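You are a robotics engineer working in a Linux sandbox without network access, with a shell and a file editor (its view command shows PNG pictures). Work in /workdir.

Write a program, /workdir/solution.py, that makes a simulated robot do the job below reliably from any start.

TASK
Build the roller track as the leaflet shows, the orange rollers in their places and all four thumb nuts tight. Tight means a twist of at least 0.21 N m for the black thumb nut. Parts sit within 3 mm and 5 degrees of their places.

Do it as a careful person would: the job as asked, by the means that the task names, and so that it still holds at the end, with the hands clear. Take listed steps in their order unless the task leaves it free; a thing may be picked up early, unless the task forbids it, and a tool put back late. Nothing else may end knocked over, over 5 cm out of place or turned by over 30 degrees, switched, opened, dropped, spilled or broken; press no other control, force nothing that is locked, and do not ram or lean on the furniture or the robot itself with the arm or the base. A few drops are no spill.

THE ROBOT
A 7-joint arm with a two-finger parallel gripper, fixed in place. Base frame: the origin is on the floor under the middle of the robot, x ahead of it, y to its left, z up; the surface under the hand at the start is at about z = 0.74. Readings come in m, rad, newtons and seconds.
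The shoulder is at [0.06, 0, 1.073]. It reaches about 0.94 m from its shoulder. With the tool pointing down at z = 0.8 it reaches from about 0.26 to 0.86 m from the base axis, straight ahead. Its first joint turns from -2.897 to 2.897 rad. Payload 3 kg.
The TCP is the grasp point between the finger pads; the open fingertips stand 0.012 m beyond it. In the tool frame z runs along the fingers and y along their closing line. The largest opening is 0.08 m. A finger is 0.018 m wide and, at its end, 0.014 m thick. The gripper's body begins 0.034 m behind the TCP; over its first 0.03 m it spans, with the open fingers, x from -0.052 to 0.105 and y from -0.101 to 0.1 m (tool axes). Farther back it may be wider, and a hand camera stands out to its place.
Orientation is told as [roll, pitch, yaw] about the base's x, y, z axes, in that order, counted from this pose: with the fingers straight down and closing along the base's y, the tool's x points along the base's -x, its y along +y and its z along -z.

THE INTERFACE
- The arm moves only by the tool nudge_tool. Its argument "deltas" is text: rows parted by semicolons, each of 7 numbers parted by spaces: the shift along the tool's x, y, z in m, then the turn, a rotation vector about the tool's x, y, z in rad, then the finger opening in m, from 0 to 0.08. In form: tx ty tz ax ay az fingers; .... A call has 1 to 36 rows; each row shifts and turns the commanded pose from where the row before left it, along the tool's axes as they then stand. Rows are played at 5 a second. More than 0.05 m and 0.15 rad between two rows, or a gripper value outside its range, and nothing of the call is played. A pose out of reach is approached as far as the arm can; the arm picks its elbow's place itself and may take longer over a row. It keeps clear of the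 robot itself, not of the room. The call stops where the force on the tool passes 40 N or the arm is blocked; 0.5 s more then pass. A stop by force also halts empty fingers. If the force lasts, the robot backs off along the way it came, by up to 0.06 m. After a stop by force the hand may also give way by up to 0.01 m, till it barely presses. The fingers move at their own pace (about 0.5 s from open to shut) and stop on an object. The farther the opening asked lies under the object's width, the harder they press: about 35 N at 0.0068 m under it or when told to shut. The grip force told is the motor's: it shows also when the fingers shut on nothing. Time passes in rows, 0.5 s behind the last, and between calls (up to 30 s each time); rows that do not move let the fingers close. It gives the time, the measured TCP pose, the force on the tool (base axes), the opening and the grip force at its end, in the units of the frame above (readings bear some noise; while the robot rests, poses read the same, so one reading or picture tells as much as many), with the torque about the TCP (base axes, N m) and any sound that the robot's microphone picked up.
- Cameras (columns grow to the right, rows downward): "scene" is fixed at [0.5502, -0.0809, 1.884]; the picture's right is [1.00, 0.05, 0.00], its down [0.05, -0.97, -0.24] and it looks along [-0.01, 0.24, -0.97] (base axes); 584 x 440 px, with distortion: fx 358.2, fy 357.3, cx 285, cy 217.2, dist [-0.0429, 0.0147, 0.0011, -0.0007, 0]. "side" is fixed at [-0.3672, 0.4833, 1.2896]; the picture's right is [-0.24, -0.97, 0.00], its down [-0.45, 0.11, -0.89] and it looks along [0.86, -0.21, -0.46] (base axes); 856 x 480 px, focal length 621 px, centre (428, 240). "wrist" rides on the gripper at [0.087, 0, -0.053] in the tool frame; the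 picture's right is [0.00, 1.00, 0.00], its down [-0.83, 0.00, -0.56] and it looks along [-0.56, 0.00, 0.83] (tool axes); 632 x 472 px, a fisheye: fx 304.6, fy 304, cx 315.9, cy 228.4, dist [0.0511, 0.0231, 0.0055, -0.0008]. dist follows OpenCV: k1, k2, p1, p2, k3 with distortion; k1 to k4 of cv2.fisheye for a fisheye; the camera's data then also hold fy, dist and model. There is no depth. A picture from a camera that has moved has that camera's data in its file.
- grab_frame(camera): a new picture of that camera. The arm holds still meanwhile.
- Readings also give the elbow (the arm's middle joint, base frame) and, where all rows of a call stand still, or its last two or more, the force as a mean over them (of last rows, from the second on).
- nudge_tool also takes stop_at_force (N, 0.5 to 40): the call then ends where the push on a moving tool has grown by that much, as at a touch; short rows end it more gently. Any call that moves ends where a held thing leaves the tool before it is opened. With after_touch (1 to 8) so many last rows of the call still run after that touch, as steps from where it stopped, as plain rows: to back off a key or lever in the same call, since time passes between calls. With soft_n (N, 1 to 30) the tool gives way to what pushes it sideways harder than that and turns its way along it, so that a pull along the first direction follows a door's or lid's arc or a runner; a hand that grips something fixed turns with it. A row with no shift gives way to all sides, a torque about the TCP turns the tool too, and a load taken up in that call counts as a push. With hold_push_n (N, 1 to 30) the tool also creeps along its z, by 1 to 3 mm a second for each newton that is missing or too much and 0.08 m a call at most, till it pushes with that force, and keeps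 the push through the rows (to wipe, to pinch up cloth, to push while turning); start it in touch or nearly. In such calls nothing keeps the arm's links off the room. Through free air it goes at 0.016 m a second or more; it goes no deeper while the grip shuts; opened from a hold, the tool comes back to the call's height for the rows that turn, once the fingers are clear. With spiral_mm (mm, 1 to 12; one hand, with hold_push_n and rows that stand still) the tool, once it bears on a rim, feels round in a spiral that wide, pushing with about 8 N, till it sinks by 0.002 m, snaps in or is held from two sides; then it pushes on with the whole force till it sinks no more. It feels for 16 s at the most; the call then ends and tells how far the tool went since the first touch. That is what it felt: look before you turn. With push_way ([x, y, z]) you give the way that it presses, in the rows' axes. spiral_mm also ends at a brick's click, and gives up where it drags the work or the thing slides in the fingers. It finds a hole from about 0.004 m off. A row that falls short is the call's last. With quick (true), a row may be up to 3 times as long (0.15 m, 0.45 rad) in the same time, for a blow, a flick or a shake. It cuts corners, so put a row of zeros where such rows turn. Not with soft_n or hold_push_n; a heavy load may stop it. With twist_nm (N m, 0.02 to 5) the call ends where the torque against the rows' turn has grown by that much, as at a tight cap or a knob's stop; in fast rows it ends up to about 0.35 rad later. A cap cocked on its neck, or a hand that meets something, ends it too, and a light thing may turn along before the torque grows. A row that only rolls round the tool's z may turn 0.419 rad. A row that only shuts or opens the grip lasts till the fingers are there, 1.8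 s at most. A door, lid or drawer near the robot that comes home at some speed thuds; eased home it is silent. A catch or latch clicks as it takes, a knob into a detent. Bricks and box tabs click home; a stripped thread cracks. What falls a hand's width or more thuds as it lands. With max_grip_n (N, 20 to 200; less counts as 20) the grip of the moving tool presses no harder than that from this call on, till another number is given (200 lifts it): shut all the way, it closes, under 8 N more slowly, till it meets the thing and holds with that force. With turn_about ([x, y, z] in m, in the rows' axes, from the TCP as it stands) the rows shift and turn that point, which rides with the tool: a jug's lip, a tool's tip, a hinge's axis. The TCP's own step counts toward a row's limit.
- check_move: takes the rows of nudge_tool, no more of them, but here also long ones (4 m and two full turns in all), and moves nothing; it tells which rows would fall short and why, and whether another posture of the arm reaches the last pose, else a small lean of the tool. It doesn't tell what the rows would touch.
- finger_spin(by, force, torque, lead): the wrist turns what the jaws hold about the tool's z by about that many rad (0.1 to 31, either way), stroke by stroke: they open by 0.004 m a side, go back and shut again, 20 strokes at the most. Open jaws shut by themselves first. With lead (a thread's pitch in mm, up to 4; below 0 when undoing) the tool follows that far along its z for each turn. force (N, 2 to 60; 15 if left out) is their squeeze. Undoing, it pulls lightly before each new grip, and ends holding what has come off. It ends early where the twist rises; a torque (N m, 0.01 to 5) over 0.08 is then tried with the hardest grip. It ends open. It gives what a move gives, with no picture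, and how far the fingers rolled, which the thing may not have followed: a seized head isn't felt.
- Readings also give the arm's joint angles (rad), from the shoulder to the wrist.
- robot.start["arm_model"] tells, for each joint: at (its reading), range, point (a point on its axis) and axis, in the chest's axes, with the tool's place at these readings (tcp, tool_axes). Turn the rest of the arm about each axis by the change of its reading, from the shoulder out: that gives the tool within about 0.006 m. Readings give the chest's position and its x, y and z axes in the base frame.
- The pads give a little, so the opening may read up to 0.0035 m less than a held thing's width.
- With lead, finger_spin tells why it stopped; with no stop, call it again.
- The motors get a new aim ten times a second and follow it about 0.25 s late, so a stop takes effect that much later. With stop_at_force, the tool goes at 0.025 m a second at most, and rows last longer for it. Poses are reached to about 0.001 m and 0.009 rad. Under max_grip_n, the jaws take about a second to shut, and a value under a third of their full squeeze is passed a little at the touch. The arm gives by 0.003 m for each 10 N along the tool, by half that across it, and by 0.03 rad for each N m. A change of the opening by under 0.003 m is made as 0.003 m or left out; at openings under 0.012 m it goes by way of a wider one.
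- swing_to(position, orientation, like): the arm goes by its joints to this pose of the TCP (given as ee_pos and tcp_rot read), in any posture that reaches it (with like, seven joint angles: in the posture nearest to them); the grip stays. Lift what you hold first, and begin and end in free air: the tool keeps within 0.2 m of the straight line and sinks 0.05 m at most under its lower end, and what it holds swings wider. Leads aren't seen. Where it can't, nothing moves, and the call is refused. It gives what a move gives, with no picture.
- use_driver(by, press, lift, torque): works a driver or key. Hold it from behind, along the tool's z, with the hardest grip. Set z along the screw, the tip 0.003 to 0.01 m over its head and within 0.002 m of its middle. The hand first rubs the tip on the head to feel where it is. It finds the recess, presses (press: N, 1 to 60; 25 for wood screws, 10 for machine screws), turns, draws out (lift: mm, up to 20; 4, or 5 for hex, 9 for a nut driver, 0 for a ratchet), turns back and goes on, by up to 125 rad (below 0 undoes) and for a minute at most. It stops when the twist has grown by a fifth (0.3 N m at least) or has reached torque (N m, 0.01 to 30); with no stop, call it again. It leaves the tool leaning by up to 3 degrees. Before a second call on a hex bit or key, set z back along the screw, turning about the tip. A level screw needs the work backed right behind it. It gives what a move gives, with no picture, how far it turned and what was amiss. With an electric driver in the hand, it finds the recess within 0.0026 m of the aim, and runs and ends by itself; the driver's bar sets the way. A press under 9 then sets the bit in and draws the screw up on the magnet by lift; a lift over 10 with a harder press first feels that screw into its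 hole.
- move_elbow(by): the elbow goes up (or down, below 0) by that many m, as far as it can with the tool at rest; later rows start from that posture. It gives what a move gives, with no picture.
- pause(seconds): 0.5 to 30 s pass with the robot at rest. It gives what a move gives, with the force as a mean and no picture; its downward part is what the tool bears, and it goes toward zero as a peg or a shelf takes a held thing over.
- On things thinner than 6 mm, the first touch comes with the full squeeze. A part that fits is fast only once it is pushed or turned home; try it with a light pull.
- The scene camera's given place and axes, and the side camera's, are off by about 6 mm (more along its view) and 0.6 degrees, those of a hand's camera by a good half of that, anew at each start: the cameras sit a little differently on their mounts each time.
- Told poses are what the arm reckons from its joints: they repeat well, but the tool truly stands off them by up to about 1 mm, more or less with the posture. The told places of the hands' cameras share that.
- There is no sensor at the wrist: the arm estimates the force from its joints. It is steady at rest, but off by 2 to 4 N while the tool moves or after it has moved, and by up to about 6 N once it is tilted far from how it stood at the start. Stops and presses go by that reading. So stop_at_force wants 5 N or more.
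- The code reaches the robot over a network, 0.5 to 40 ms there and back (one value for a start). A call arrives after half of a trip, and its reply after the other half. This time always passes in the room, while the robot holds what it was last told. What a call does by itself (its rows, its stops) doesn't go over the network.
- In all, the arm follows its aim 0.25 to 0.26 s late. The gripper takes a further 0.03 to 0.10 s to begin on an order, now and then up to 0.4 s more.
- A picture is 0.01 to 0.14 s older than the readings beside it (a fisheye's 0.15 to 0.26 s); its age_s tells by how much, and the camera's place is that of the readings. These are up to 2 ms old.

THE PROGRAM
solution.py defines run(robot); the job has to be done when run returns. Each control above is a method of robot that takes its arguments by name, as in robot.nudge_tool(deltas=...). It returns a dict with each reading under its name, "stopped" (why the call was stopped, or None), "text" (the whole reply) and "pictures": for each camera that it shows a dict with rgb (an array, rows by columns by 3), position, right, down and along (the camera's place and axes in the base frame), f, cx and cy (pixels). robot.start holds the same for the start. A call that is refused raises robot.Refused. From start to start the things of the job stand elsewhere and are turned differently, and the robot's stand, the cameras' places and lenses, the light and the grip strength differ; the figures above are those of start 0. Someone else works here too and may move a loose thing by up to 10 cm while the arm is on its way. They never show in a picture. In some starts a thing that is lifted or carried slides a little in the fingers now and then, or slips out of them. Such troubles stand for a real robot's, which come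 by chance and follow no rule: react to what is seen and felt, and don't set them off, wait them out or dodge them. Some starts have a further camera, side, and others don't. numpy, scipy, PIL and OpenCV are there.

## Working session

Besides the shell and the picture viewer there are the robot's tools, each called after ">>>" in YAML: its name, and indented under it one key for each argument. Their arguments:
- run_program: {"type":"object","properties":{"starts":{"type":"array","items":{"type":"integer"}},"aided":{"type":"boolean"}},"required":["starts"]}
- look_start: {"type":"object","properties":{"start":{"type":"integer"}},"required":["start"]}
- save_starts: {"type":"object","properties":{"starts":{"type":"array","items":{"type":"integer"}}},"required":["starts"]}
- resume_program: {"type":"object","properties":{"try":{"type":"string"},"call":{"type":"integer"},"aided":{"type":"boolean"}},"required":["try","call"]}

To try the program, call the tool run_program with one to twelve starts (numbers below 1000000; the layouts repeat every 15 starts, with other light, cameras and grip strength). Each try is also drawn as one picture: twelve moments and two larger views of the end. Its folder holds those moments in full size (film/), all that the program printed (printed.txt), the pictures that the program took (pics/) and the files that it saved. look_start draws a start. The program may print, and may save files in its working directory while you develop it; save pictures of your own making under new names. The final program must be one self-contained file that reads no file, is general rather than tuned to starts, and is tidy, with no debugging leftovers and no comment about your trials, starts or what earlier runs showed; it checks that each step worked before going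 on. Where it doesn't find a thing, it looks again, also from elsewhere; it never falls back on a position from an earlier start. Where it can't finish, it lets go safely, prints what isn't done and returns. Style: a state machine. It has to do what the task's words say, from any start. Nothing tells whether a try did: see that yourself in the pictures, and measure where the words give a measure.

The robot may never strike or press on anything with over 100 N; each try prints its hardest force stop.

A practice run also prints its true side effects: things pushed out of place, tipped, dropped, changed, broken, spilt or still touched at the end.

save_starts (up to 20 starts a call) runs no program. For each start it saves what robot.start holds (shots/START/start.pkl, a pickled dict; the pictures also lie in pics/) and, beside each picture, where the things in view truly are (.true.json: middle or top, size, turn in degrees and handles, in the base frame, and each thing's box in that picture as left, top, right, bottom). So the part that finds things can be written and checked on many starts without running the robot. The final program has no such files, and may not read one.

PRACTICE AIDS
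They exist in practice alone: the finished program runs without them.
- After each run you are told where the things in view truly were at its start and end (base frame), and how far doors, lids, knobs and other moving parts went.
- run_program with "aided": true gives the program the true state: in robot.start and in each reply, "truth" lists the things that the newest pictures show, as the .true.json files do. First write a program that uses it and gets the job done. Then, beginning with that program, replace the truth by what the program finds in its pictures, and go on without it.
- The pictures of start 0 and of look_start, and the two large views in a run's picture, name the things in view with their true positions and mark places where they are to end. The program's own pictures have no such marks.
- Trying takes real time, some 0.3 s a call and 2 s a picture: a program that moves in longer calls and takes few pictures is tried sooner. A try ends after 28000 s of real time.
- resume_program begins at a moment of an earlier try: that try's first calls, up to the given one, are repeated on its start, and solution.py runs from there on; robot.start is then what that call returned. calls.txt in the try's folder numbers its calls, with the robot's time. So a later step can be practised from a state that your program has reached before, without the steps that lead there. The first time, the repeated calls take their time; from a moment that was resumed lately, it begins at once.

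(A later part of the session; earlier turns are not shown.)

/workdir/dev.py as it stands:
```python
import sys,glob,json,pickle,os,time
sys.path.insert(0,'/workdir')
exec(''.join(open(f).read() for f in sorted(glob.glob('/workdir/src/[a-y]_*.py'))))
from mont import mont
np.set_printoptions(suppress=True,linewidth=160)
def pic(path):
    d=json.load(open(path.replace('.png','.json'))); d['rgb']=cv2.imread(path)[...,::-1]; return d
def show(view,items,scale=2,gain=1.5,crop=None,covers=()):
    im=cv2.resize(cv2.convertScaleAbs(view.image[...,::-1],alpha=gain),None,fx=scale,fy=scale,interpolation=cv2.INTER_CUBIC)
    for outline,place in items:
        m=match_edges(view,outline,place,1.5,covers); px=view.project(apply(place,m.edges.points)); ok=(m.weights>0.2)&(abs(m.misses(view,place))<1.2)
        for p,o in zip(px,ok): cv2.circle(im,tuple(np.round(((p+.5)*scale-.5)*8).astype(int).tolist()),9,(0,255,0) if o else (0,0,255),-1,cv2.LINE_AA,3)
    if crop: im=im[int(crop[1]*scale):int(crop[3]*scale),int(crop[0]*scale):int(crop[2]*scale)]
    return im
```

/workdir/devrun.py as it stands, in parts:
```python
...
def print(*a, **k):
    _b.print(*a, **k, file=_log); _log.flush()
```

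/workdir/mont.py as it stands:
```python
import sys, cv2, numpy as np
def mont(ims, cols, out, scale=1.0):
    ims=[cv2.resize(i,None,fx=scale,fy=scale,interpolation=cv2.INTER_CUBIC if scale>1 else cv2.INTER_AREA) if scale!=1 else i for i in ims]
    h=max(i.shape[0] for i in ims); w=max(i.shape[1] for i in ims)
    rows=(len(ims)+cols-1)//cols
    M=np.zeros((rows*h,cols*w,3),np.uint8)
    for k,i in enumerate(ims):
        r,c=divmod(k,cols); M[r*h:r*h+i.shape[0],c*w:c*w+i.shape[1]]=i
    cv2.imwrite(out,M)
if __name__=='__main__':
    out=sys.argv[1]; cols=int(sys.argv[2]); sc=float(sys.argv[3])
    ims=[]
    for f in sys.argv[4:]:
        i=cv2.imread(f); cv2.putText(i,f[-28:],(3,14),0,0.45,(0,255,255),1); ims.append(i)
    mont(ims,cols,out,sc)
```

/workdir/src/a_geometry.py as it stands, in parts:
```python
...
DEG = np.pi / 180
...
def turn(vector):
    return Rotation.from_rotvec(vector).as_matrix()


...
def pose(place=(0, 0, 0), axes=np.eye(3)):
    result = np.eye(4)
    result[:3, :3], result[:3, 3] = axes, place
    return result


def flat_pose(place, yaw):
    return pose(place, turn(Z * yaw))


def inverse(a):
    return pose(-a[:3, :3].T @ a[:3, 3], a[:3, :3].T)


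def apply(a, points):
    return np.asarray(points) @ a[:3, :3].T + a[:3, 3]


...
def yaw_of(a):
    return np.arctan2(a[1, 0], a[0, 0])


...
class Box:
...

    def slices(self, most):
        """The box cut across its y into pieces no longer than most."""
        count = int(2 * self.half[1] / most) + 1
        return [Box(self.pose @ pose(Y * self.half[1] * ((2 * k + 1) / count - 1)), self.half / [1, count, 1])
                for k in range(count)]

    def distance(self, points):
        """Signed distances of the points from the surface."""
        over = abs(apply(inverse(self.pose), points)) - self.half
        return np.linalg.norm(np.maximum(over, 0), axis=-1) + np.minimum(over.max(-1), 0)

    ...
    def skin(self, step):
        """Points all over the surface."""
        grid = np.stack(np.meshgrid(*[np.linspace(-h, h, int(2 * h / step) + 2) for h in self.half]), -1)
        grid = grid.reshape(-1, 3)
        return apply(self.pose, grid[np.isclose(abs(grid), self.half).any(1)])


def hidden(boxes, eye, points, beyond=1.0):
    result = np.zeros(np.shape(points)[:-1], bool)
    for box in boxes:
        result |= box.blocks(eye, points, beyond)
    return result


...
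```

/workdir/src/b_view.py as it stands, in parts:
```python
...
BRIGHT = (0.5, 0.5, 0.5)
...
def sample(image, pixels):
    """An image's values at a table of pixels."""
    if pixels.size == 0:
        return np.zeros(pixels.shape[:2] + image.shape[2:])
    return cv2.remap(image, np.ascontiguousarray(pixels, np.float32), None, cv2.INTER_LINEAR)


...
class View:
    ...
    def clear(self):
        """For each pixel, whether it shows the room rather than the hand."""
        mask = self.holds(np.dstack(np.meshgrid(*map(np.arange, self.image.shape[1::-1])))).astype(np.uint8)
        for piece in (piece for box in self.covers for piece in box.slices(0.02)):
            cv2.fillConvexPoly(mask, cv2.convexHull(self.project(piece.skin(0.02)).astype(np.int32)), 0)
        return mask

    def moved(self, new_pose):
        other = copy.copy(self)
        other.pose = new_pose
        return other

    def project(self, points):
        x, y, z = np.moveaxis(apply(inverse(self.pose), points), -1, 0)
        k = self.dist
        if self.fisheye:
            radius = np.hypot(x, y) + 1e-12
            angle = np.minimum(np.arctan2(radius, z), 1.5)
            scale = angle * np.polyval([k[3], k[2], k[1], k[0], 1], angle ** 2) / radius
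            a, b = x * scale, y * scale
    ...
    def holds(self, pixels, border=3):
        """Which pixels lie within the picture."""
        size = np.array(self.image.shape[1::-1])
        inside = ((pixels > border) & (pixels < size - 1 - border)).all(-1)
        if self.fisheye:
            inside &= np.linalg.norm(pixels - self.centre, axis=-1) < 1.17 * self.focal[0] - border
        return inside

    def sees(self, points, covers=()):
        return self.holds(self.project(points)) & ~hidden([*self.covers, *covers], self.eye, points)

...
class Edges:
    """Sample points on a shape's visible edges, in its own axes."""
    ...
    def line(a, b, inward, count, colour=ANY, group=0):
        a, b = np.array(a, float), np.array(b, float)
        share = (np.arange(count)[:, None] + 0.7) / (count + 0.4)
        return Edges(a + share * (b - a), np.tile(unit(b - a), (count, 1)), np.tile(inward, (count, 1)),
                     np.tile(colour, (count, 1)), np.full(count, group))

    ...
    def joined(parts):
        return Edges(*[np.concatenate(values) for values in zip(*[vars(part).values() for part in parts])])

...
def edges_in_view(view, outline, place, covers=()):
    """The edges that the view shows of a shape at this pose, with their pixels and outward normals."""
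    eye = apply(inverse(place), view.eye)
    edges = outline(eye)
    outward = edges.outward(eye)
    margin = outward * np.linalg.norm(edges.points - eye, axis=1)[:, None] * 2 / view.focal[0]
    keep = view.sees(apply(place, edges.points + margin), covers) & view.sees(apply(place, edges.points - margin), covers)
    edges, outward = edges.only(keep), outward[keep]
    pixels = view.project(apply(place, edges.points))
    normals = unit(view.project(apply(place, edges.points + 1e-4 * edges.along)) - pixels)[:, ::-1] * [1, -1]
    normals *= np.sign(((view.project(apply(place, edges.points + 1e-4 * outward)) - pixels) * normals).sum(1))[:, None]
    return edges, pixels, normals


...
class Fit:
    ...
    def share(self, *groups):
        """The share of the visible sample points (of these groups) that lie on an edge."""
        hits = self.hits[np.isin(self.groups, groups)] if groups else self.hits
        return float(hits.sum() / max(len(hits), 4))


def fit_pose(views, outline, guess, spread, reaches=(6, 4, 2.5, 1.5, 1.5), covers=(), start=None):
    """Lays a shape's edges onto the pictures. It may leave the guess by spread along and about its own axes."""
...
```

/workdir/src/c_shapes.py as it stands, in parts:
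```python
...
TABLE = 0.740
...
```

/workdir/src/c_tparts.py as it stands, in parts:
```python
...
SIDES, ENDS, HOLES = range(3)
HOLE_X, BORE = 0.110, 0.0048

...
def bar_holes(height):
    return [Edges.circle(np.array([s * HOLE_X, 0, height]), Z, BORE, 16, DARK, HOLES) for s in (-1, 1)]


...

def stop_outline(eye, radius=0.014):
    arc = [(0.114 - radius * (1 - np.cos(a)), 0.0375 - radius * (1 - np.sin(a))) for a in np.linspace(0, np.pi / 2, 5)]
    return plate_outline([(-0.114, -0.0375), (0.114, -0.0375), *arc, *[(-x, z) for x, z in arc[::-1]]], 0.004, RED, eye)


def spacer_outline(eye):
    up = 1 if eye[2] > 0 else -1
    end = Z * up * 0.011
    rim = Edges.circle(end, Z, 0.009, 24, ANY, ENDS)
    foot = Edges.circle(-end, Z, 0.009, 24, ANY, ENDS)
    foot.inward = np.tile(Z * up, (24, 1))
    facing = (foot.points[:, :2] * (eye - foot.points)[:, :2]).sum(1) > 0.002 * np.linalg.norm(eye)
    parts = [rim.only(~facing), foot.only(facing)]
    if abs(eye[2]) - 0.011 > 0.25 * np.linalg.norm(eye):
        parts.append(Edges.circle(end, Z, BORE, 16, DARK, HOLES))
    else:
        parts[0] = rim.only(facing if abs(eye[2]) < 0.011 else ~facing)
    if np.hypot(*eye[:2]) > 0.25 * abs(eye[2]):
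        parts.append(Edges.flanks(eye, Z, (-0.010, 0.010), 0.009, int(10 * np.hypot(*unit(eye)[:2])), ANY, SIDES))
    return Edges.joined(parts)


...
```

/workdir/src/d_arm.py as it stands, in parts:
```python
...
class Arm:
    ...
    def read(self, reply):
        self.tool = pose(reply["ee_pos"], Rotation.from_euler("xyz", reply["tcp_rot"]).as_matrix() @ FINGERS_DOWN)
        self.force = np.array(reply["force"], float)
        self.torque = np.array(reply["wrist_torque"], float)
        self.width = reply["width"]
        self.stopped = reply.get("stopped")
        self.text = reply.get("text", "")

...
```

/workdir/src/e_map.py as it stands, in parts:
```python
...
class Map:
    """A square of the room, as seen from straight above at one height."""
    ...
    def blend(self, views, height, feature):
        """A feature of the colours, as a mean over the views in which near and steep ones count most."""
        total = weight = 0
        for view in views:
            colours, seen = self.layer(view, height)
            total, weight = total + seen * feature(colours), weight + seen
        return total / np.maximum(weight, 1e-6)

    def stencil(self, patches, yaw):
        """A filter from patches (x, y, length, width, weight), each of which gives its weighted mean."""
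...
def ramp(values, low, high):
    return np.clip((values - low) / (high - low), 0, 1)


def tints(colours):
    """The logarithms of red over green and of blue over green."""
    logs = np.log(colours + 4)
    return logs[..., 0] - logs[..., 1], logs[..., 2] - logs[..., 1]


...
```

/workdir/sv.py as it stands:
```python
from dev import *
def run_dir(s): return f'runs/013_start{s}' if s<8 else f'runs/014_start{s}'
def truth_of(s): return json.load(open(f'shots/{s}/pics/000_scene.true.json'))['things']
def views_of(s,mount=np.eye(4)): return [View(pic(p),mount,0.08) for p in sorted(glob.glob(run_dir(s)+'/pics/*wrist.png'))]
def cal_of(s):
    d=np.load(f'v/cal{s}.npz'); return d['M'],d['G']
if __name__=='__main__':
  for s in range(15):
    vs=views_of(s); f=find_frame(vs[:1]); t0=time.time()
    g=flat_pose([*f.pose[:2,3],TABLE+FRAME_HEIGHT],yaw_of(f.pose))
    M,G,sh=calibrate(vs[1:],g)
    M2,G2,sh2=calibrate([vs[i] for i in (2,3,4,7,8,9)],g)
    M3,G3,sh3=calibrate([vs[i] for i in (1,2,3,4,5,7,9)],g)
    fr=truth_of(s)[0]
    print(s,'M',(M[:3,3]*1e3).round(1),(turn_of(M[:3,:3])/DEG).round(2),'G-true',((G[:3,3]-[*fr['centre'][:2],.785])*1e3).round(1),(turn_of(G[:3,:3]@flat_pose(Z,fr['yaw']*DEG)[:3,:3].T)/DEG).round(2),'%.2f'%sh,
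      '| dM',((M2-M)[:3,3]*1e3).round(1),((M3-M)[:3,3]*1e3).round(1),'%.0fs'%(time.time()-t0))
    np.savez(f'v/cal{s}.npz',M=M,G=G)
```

View /workdir/v/a.png

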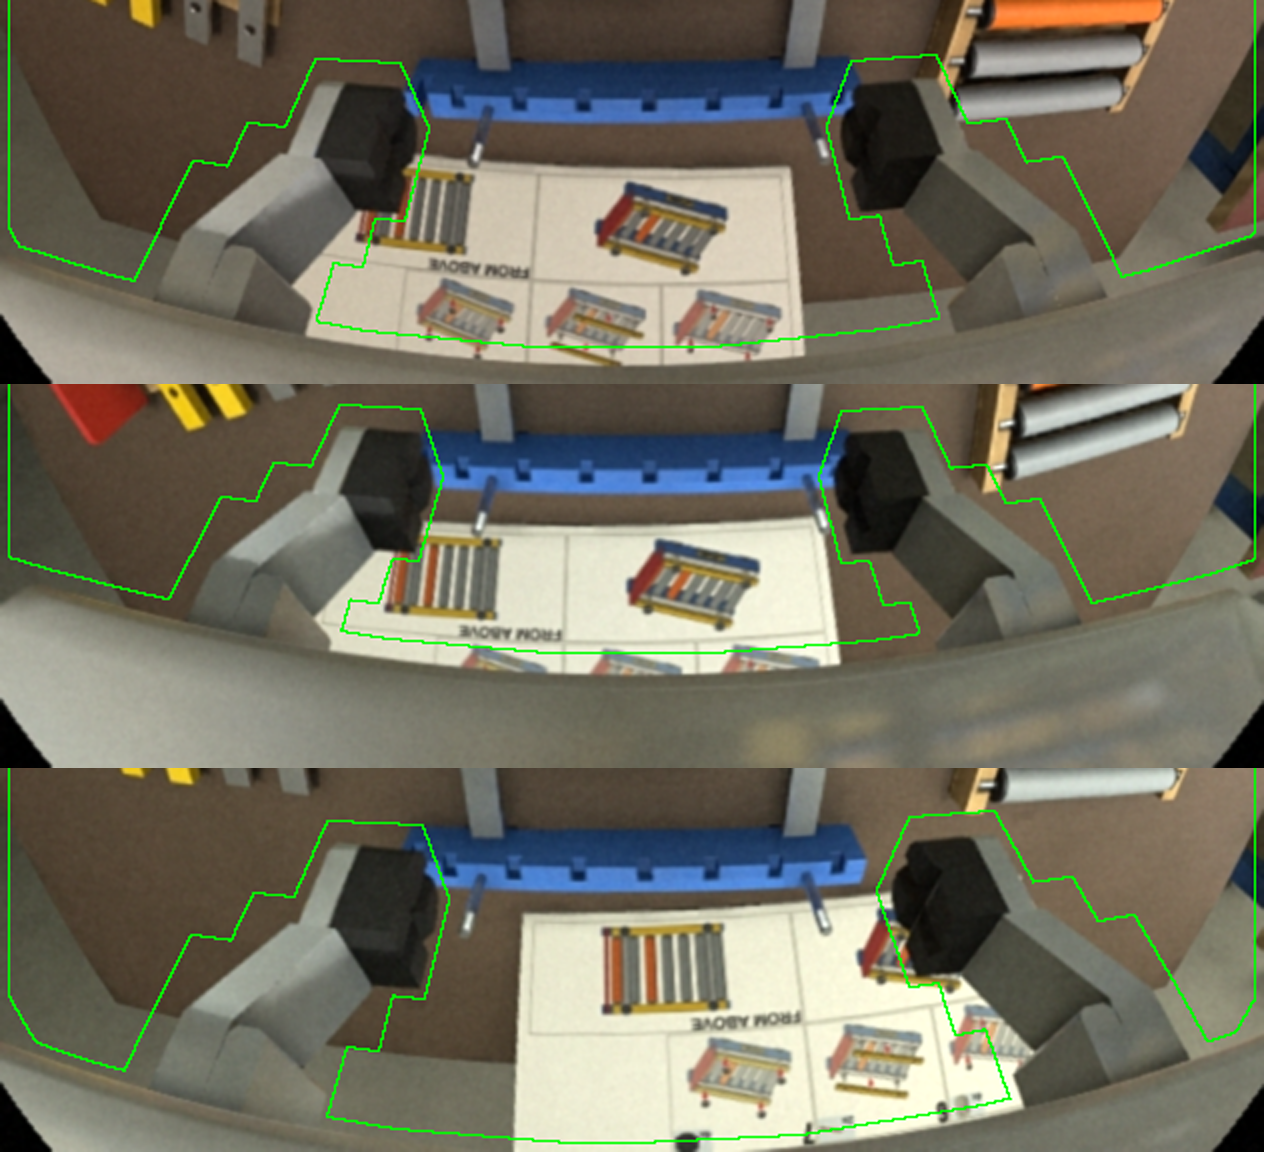

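```bash
cd /workdir && sed -i 's/HOLE_X, BORE = 0.110, 0.0048/HOLE_X = 0.110/; s/height\]), Z, BORE, 16/height]), Z, 0.00505, 16/; s/Edges.circle(end, Z, BORE, 16/Edges.circle(end, Z, 0.0048, 16/; s/def stop_outline(eye, radius=0.014)/def stop_outline(eye, radius=0.009)/' src/c_tparts.py; sed -n '/^def run/,$p' runs/007_start0/solution.py | head -50; cat ex/e3.py | head -60; grep -n "STOP\|short" runs/007_start0/printed.txt | cut -c1-200 | head
```

```text
def run(robot):
    global VERBOSE
    r = Logged(robot); a = Arm(r)
    fy = yaw_of(FRAME0)
    VERBOSE = True
    ry = 136 * DEG
    for k, (c, tilt, off, grip) in enumerate([((.248, .436), 0, 0, 0.0), ((.279, .468), 15 * DEG, 0.012, 0.0), ((.31, .499), 0, 0.025, 0.024)]):
        g = T(np.r_[c, 0.768] - heading(ry) * off, ry, tilt)
        a.move(at_z(a.aim, max(a.aim[2, 3], 0.90)), at_z(g, 0.90), at_z(g, 0.83), opening=0.032, rest=3); a.look()
        a.move(g, stop_at_force=8)
        a.move(opening=grip, rest=1)
        a.move(rest=3); a.look()
        a.move(at_z(g, 0.80), shift=0.015, rest=3); a.look()
        VERBOSE = False
        n = [0, 4, 2][k]
        p = T(apply(FRAME0, [NOTCHES[n], -off, 0.002]), fy + np.pi / 2, tilt)
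        a.move(at_z(g, 0.90), at_z(p, 0.90), up(p, 0.02), rest=3); a.look(); truth(r, 'roller')
        a.move(up(p, -0.015), stop_at_force=8, shift=0.003)
        a.move(rest=3); a.look()
        a.move(opening=0.036, rest=3)
        a.move(at_z(a.aim, 0.88), rest=3); a.look(); truth(r, 'roller', 'frame')
def run(robot):
    r = Logged(robot); a = Arm(r)
    fy = yaw_of(FRAME0); tilt = 15 * DEG
    ry = 136 * DEG; off = 0.012
    for k, n in enumerate([0, 4, 1, 2, 6, 3, 5]):
        c = np.array([.248, .436]) + k * np.array([.185, .189]) / 6
        pick(a, T(np.r_[c, 0.769] - heading(ry) * off, ry, tilt), 0.032, look=k in (3, 6))
        place(a, T(apply(FRAME0, [NOTCHES[n], -off, -0.003]), fy + np.pi / 2, tilt), 0.032, look=k in (3, 6))
    print('END STOP'); ky = 28 * DEG; off = 0.025
    pick(a, T(np.r_[.852, -.075, 0.811] - heading(ky) * off, ky, tilt), 0.024, h=0.93)
    place(a, T(apply(FRAME0, [SLOT, -off, -0.019 + 0.065]), fy + np.pi / 2, tilt), 0.024, h=0.94, above=0.03)
    truth(r, 'stop', 'roller')
    print('KEEPERS'); off = 0.022
    for c, side in (((.7575, .1045), 1), ((.7815, .0605), -1)):
        pick(a, T(np.r_[c, 0.763] - heading(ky) * off, ky, tilt), 0.034)
        place(a, T(apply(FRAME0, [-0.009 - off, side * 0.103, 0.009]), fy, tilt), 0.028, h=0.91, above=0.064)
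    truth(r, 'keeper')
    print('SPACERS')
    for c, stud in (((.483, .067), 0), ((.55, .136), 1), ((.3705, .1825), 2)):
        pick(a, T(np.r_[c, 0.758], 0.8), 0.034)
        place(a, T(apply(FRAME0, STUDS[stud] + Z * 0.028), 0.8), 0.028, above=0.05, below=0)
    truth(r, 'spacer', 'frame')
    print('NUTS')
    for c in ((0.324, 0.222), (0.341, 0.308), (0.443, 0.112), (.479, .196)):
        for yaw, tl, h in ((0.6, 0, 0.84), (0.6, 35 * DEG, 0.86), (-0.8, -10 * DEG, 0.84)):
            g = T(np.r_[c, h], yaw, tl)
            if tl > 0.1: g = shifted(g, heading(yaw) * 0.03)
            a.move(at_z(a.aim, 0.90), at_z(g, 0.90), at_z(g, max(h, .84)), opening=0.05, rest=3); a.look()
    a.move(at_z(a.aim, 0.90))
23:   #11 nudge_tool 12 {'stop_at_force': 8} t 19.5 [0.488, 0.3963, 0.7887] [-0.004, -0.01, 0.844] F [-1.6, -0.7, -1.1] T [0.1, -0.13, 0.0] w 0.0271 35.0 STOP:stopped in row 9: the force on the tool c
55:   #27 nudge_tool 12 {'stop_at_force': 8} t 41.7 [0.6118, 0.2707, 0.7824] [0.002, 0.265, 0.846] F [-1.1, 0.2, 2.3] T [-0.04, 0.07, -0.02] w 0.0271 34.9 STOP:stopped in row 11: the force on the tool
87:   #43 nudge_tool 12 {'stop_at_force': 8} t 64.7 [0.5373, 0.3199, 0.7814] [0.002, 0.004, 0.844] F [-0.8, -1.1, 1.1] T [0.13, 0.05, 0.04] w 0.0271 16.9 STOP:stopped in row 12: the force on the tool 
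```

```bash
cd /workdir
python3 - <<'E'
s=open('src/b_view.py').read()
s=s.replace('''    def moved(self, new_pose):
        other = copy.copy(self)
        other.pose = new_pose
        return other
''','''    def moved(self, new_pose):
        other = copy.copy(self)
        other.pose = new_pose
        other.__dict__.pop("clear", None)
        return other

    def without(self, boxes):
        """The view, less whatever lies in or behind the boxes."""
        other = self.moved(self.pose)
        other.covers = [*self.covers, *boxes]
        return other
''')
s=s.replace('''        for piece in (piece for box in self.covers for piece in box.slices(0.02)):
            cv2.fillConvexPoly(mask, cv2.convexHull(self.project(piece.skin(0.02)).astype(np.int32)), 0)
''','''        for box in self.covers:
            for corners in self.project(box.pieces(0.03)):
                cv2.fillConvexPoly(mask, cv2.convexHull(corners.astype(np.int32)), 0)
''')
s=s.replace('''    def sees(self, points, covers=()):
        return self.holds(self.project(points)) & ~hidden([*self.covers, *covers], self.eye, points)''','''    def sees(self, points):
        return self.holds(self.project(points)) & ~hidden(self.covers, self.eye, points)''')
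s=s.replace(", covers=()","").replace("), covers)","))").replace(", covers)",")")
s=s.replace('''        mask = self.holds(np.dstack(np.meshgrid(*map(np.arange, self.image.shape[1::-1])))).astype(np.uint8)
''','''        mask = self.holds(np.dstack(np.meshgrid(*map(np.arange, self.image.shape[1::-1])))).astype(np.float32)
''')
open('src/b_view.py','w').write(s)
s=open('src/a_geometry.py').read()
a=s.index("    def slices("); b=s.index("    def distance(self")
s=s[:a]+'''    def pieces(self, most):
        """The corners of each piece, when the box is cut into pieces no longer than most."""
        cuts = np.stack(np.meshgrid(*[np.linspace(-h, h, int(2 * h / most) + 2) for h in self.half]), -1)
        corners = np.lib.stride_tricks.sliding_window_view(apply(self.pose, cuts), (2, 2, 2), (0, 1, 2))
        return corners.reshape(-1, 3, 8).transpose(0, 2, 1)

'''+s[b:]
open('src/a_geometry.py','w').write(s)
s=open('dev.py').read()
s=s.replace("1.5,covers)","1.5)").replace(",covers=()","")
open('dev.py','w').write(s)
E
grep -n "covers" src/b_view.py; cat > t13.py <<'E'
from sv import *
import dev
def feats(c,tab):
    r,b=tints(c); r0,b0=tints(tab); return r-r0,b-b0,c[...,1]/tab[1]
ims=[]
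for s in range(15):
    M,G=cal_of(s); vs=views_of(s,M)
    ang=yaw_of(G); ang+=np.pi*(np.cross(G[:3,0],G[:3,3])[2]<0); F=flat_pose([*G[:2,3],TABLE],ang)
    ch=Map(apply(F,[0,.2,0]),0.45,0.004)
    rgb=np.dstack([ch.blend(vs,TABLE+.005,lambda c:c[...,k]) for k in (0,1,2)])
    tab=np.median(sample(rgb,((apply(F,np.array([[[x,y,0] for x in (-.07,-.03,0.01,.05)] for y in (-.05,0,.05)]))[...,:2]-ch.corner)/ch.cell)).reshape(-1,3),0)
    r,b,l=feats(rgb,tab); pale=ramp(-r,0.03,0.08)*ramp(l,1.5,2)*ramp(-b,-.35,-.25)
    pat=[(0,.02,.43,.03,1),(0,-.01,.43,.016,-.7),(.235,.02,.03,.03,-.15),(-.235,.02,.03,.03,-.15)]
    best=max(((sc.max(),y,np.unravel_index(sc.argmax(),sc.shape)) for y in ang+np.arange(-40,41,2)*DEG for sc in [cv2.filter2D(pale.astype(np.float32),-1,ch.stencil(pat,y),borderType=0)]))
    g=flat_pose([*ch.grid[best[2]],TABLE],best[1])@pose(axes=turn(-X*28*DEG))
    out=[]
    for w in (.205,.21,.215,.22):
        def o(eye):
            return Edges.joined([Edges.line((-w, 0, 0), (w, 0, 0), Z, 40, BRIGHT, SIDES),*[Edges.line((k * w, 0, 0), (k * w, 0, .25), -k * X, 20, BRIGHT, ENDS) for k in (-1, 1)]])
        f=fit_pose(vs,o,g,[.02,.02,.01,.1,.001,.05],(14,10,6,4,2,1.5)); out.append((f.share(),w,f))
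    sh,w,f=max(out,key=lambda x:x[0]); L=inverse(F)@f.pose
    print(s,'%.2f'%best[0],'%.2f'%sh,w,(L[:3,3]*1e3).round(1),'yaw %.1f lean %.1f'%(yaw_of(L)/DEG,np.arccos(L[2,2])/DEG),'gap at studs', [round((L[1,3]+(x-L[0,3])*np.tan(yaw_of(L))-.114)*1e3) for x in (-.11,.11)])
E
python3 t13.py
```

```text
40:        self.covers = []
42:            self.covers = [box.grown(0.0008).at(self.tool) for box in finger_boxes(opening)]
43:            self.covers.append(PALM.at(self.tool))
53:        for box in self.covers:
67:        other.covers = [*self.covers, *boxes]
96:        return self.holds(self.project(points)) & ~hidden(self.covers, self.eye, points)
0 0.88 0.97 0.21 [ 78.5 200.7   5.8] yaw -2.1 lean 29.8 gap at studs [94, 86]
1 0.87 0.98 0.21 [ 56.3 186.8   4.9] yaw 1.0 lean 28.4 gap at studs [70, 74]
2 0.82 0.78 0.21 [ 26.2 158.    7.1] yaw 9.2 lean 30.0 gap at studs [22, 58]
3 0.87 0.96 0.21 [-54.8 191.1   6.1] yaw 22.3 lean 30.0 gap at studs [54, 145]
4 0.88 0.99 0.21 [ -3.5 205.2   6.1] yaw 0.5 lean 29.3 gap at studs [90, 92]
5 0.88 0.93 0.21 [-15.6 202.9   1.3] yaw 0.9 lean 29.3 gap at studs [87, 91]
6 0.87 0.97 0.21 [-44.4 177.5   5.9] yaw -4.6 lean 29.5 gap at studs [69, 51]
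7 0.89 0.99 0.21 [ -7.9 194.5   5.4] yaw -7.9 lean 29.5 gap at studs [95, 64]
8 0.85 0.97 0.21 [-124.5  167.5    6.2] yaw 2.2 lean 30.0 gap at studs [54, 63]
9 0.88 0.98 0.21 [ 22.5 175.9   6. ] yaw -7.9 lean 29.6 gap at studs [80, 50]
10 0.87 0.98 0.21 [  7.  168.5   5.8] yaw 1.5 lean 29.3 gap at studs [51, 57]
11 0.84 0.80 0.21 [  7.  149.2   7.7] yaw 4.6 lean 30.5 gap at studs [26, 44]
12 0.87 0.95 0.21 [100.4 181.9   5. ] yaw -10.8 lean 29.8 gap at studs [108, 66]
13 0.86 0.97 0.21 [-62.6 186.7   6. ] yaw -6.4 lean 30.1 gap at studs [78, 53]
14 0.86 0.97 0.21 [-47.3 163.7   5.9] yaw 2.4 lean 30.0 gap at studs [47, 56]
```

```bash
cd /workdir && ls && wc -l src/*.py ex/*.py
```

```text
arm0.py
ba.py
cal0.npz
dev.py
devrun.py
ex
ex1.py
fit0.npy
fitdim.py
geo.py
leaf.py
mk.sh
mont.py
mount0.npy
ortho.py
pics
pr.sh
reach.py
runs
shots
solution.py
src
start0
sv.py
t1.py
t10.py
t11.py
t12.py
t13.py
t2.py
t3.py
t4.py
t5.py
t6.py
t7.py
t8.py
t9.py
tr.py
v
  169 src/a_geometry.py
  282 src/b_view.py
   74 src/c_shapes.py
   95 src/c_tparts.py
   97 src/d_arm.py
   83 src/e_map.py
   28 ex/common.py
   21 ex/e2.py
   29 ex/e3.py
   28 ex/e4.py
   16 ex/e5.py
   30 ex/e6.py
   16 ex/e7.py
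   24 ex/s1.py
  992 total
```

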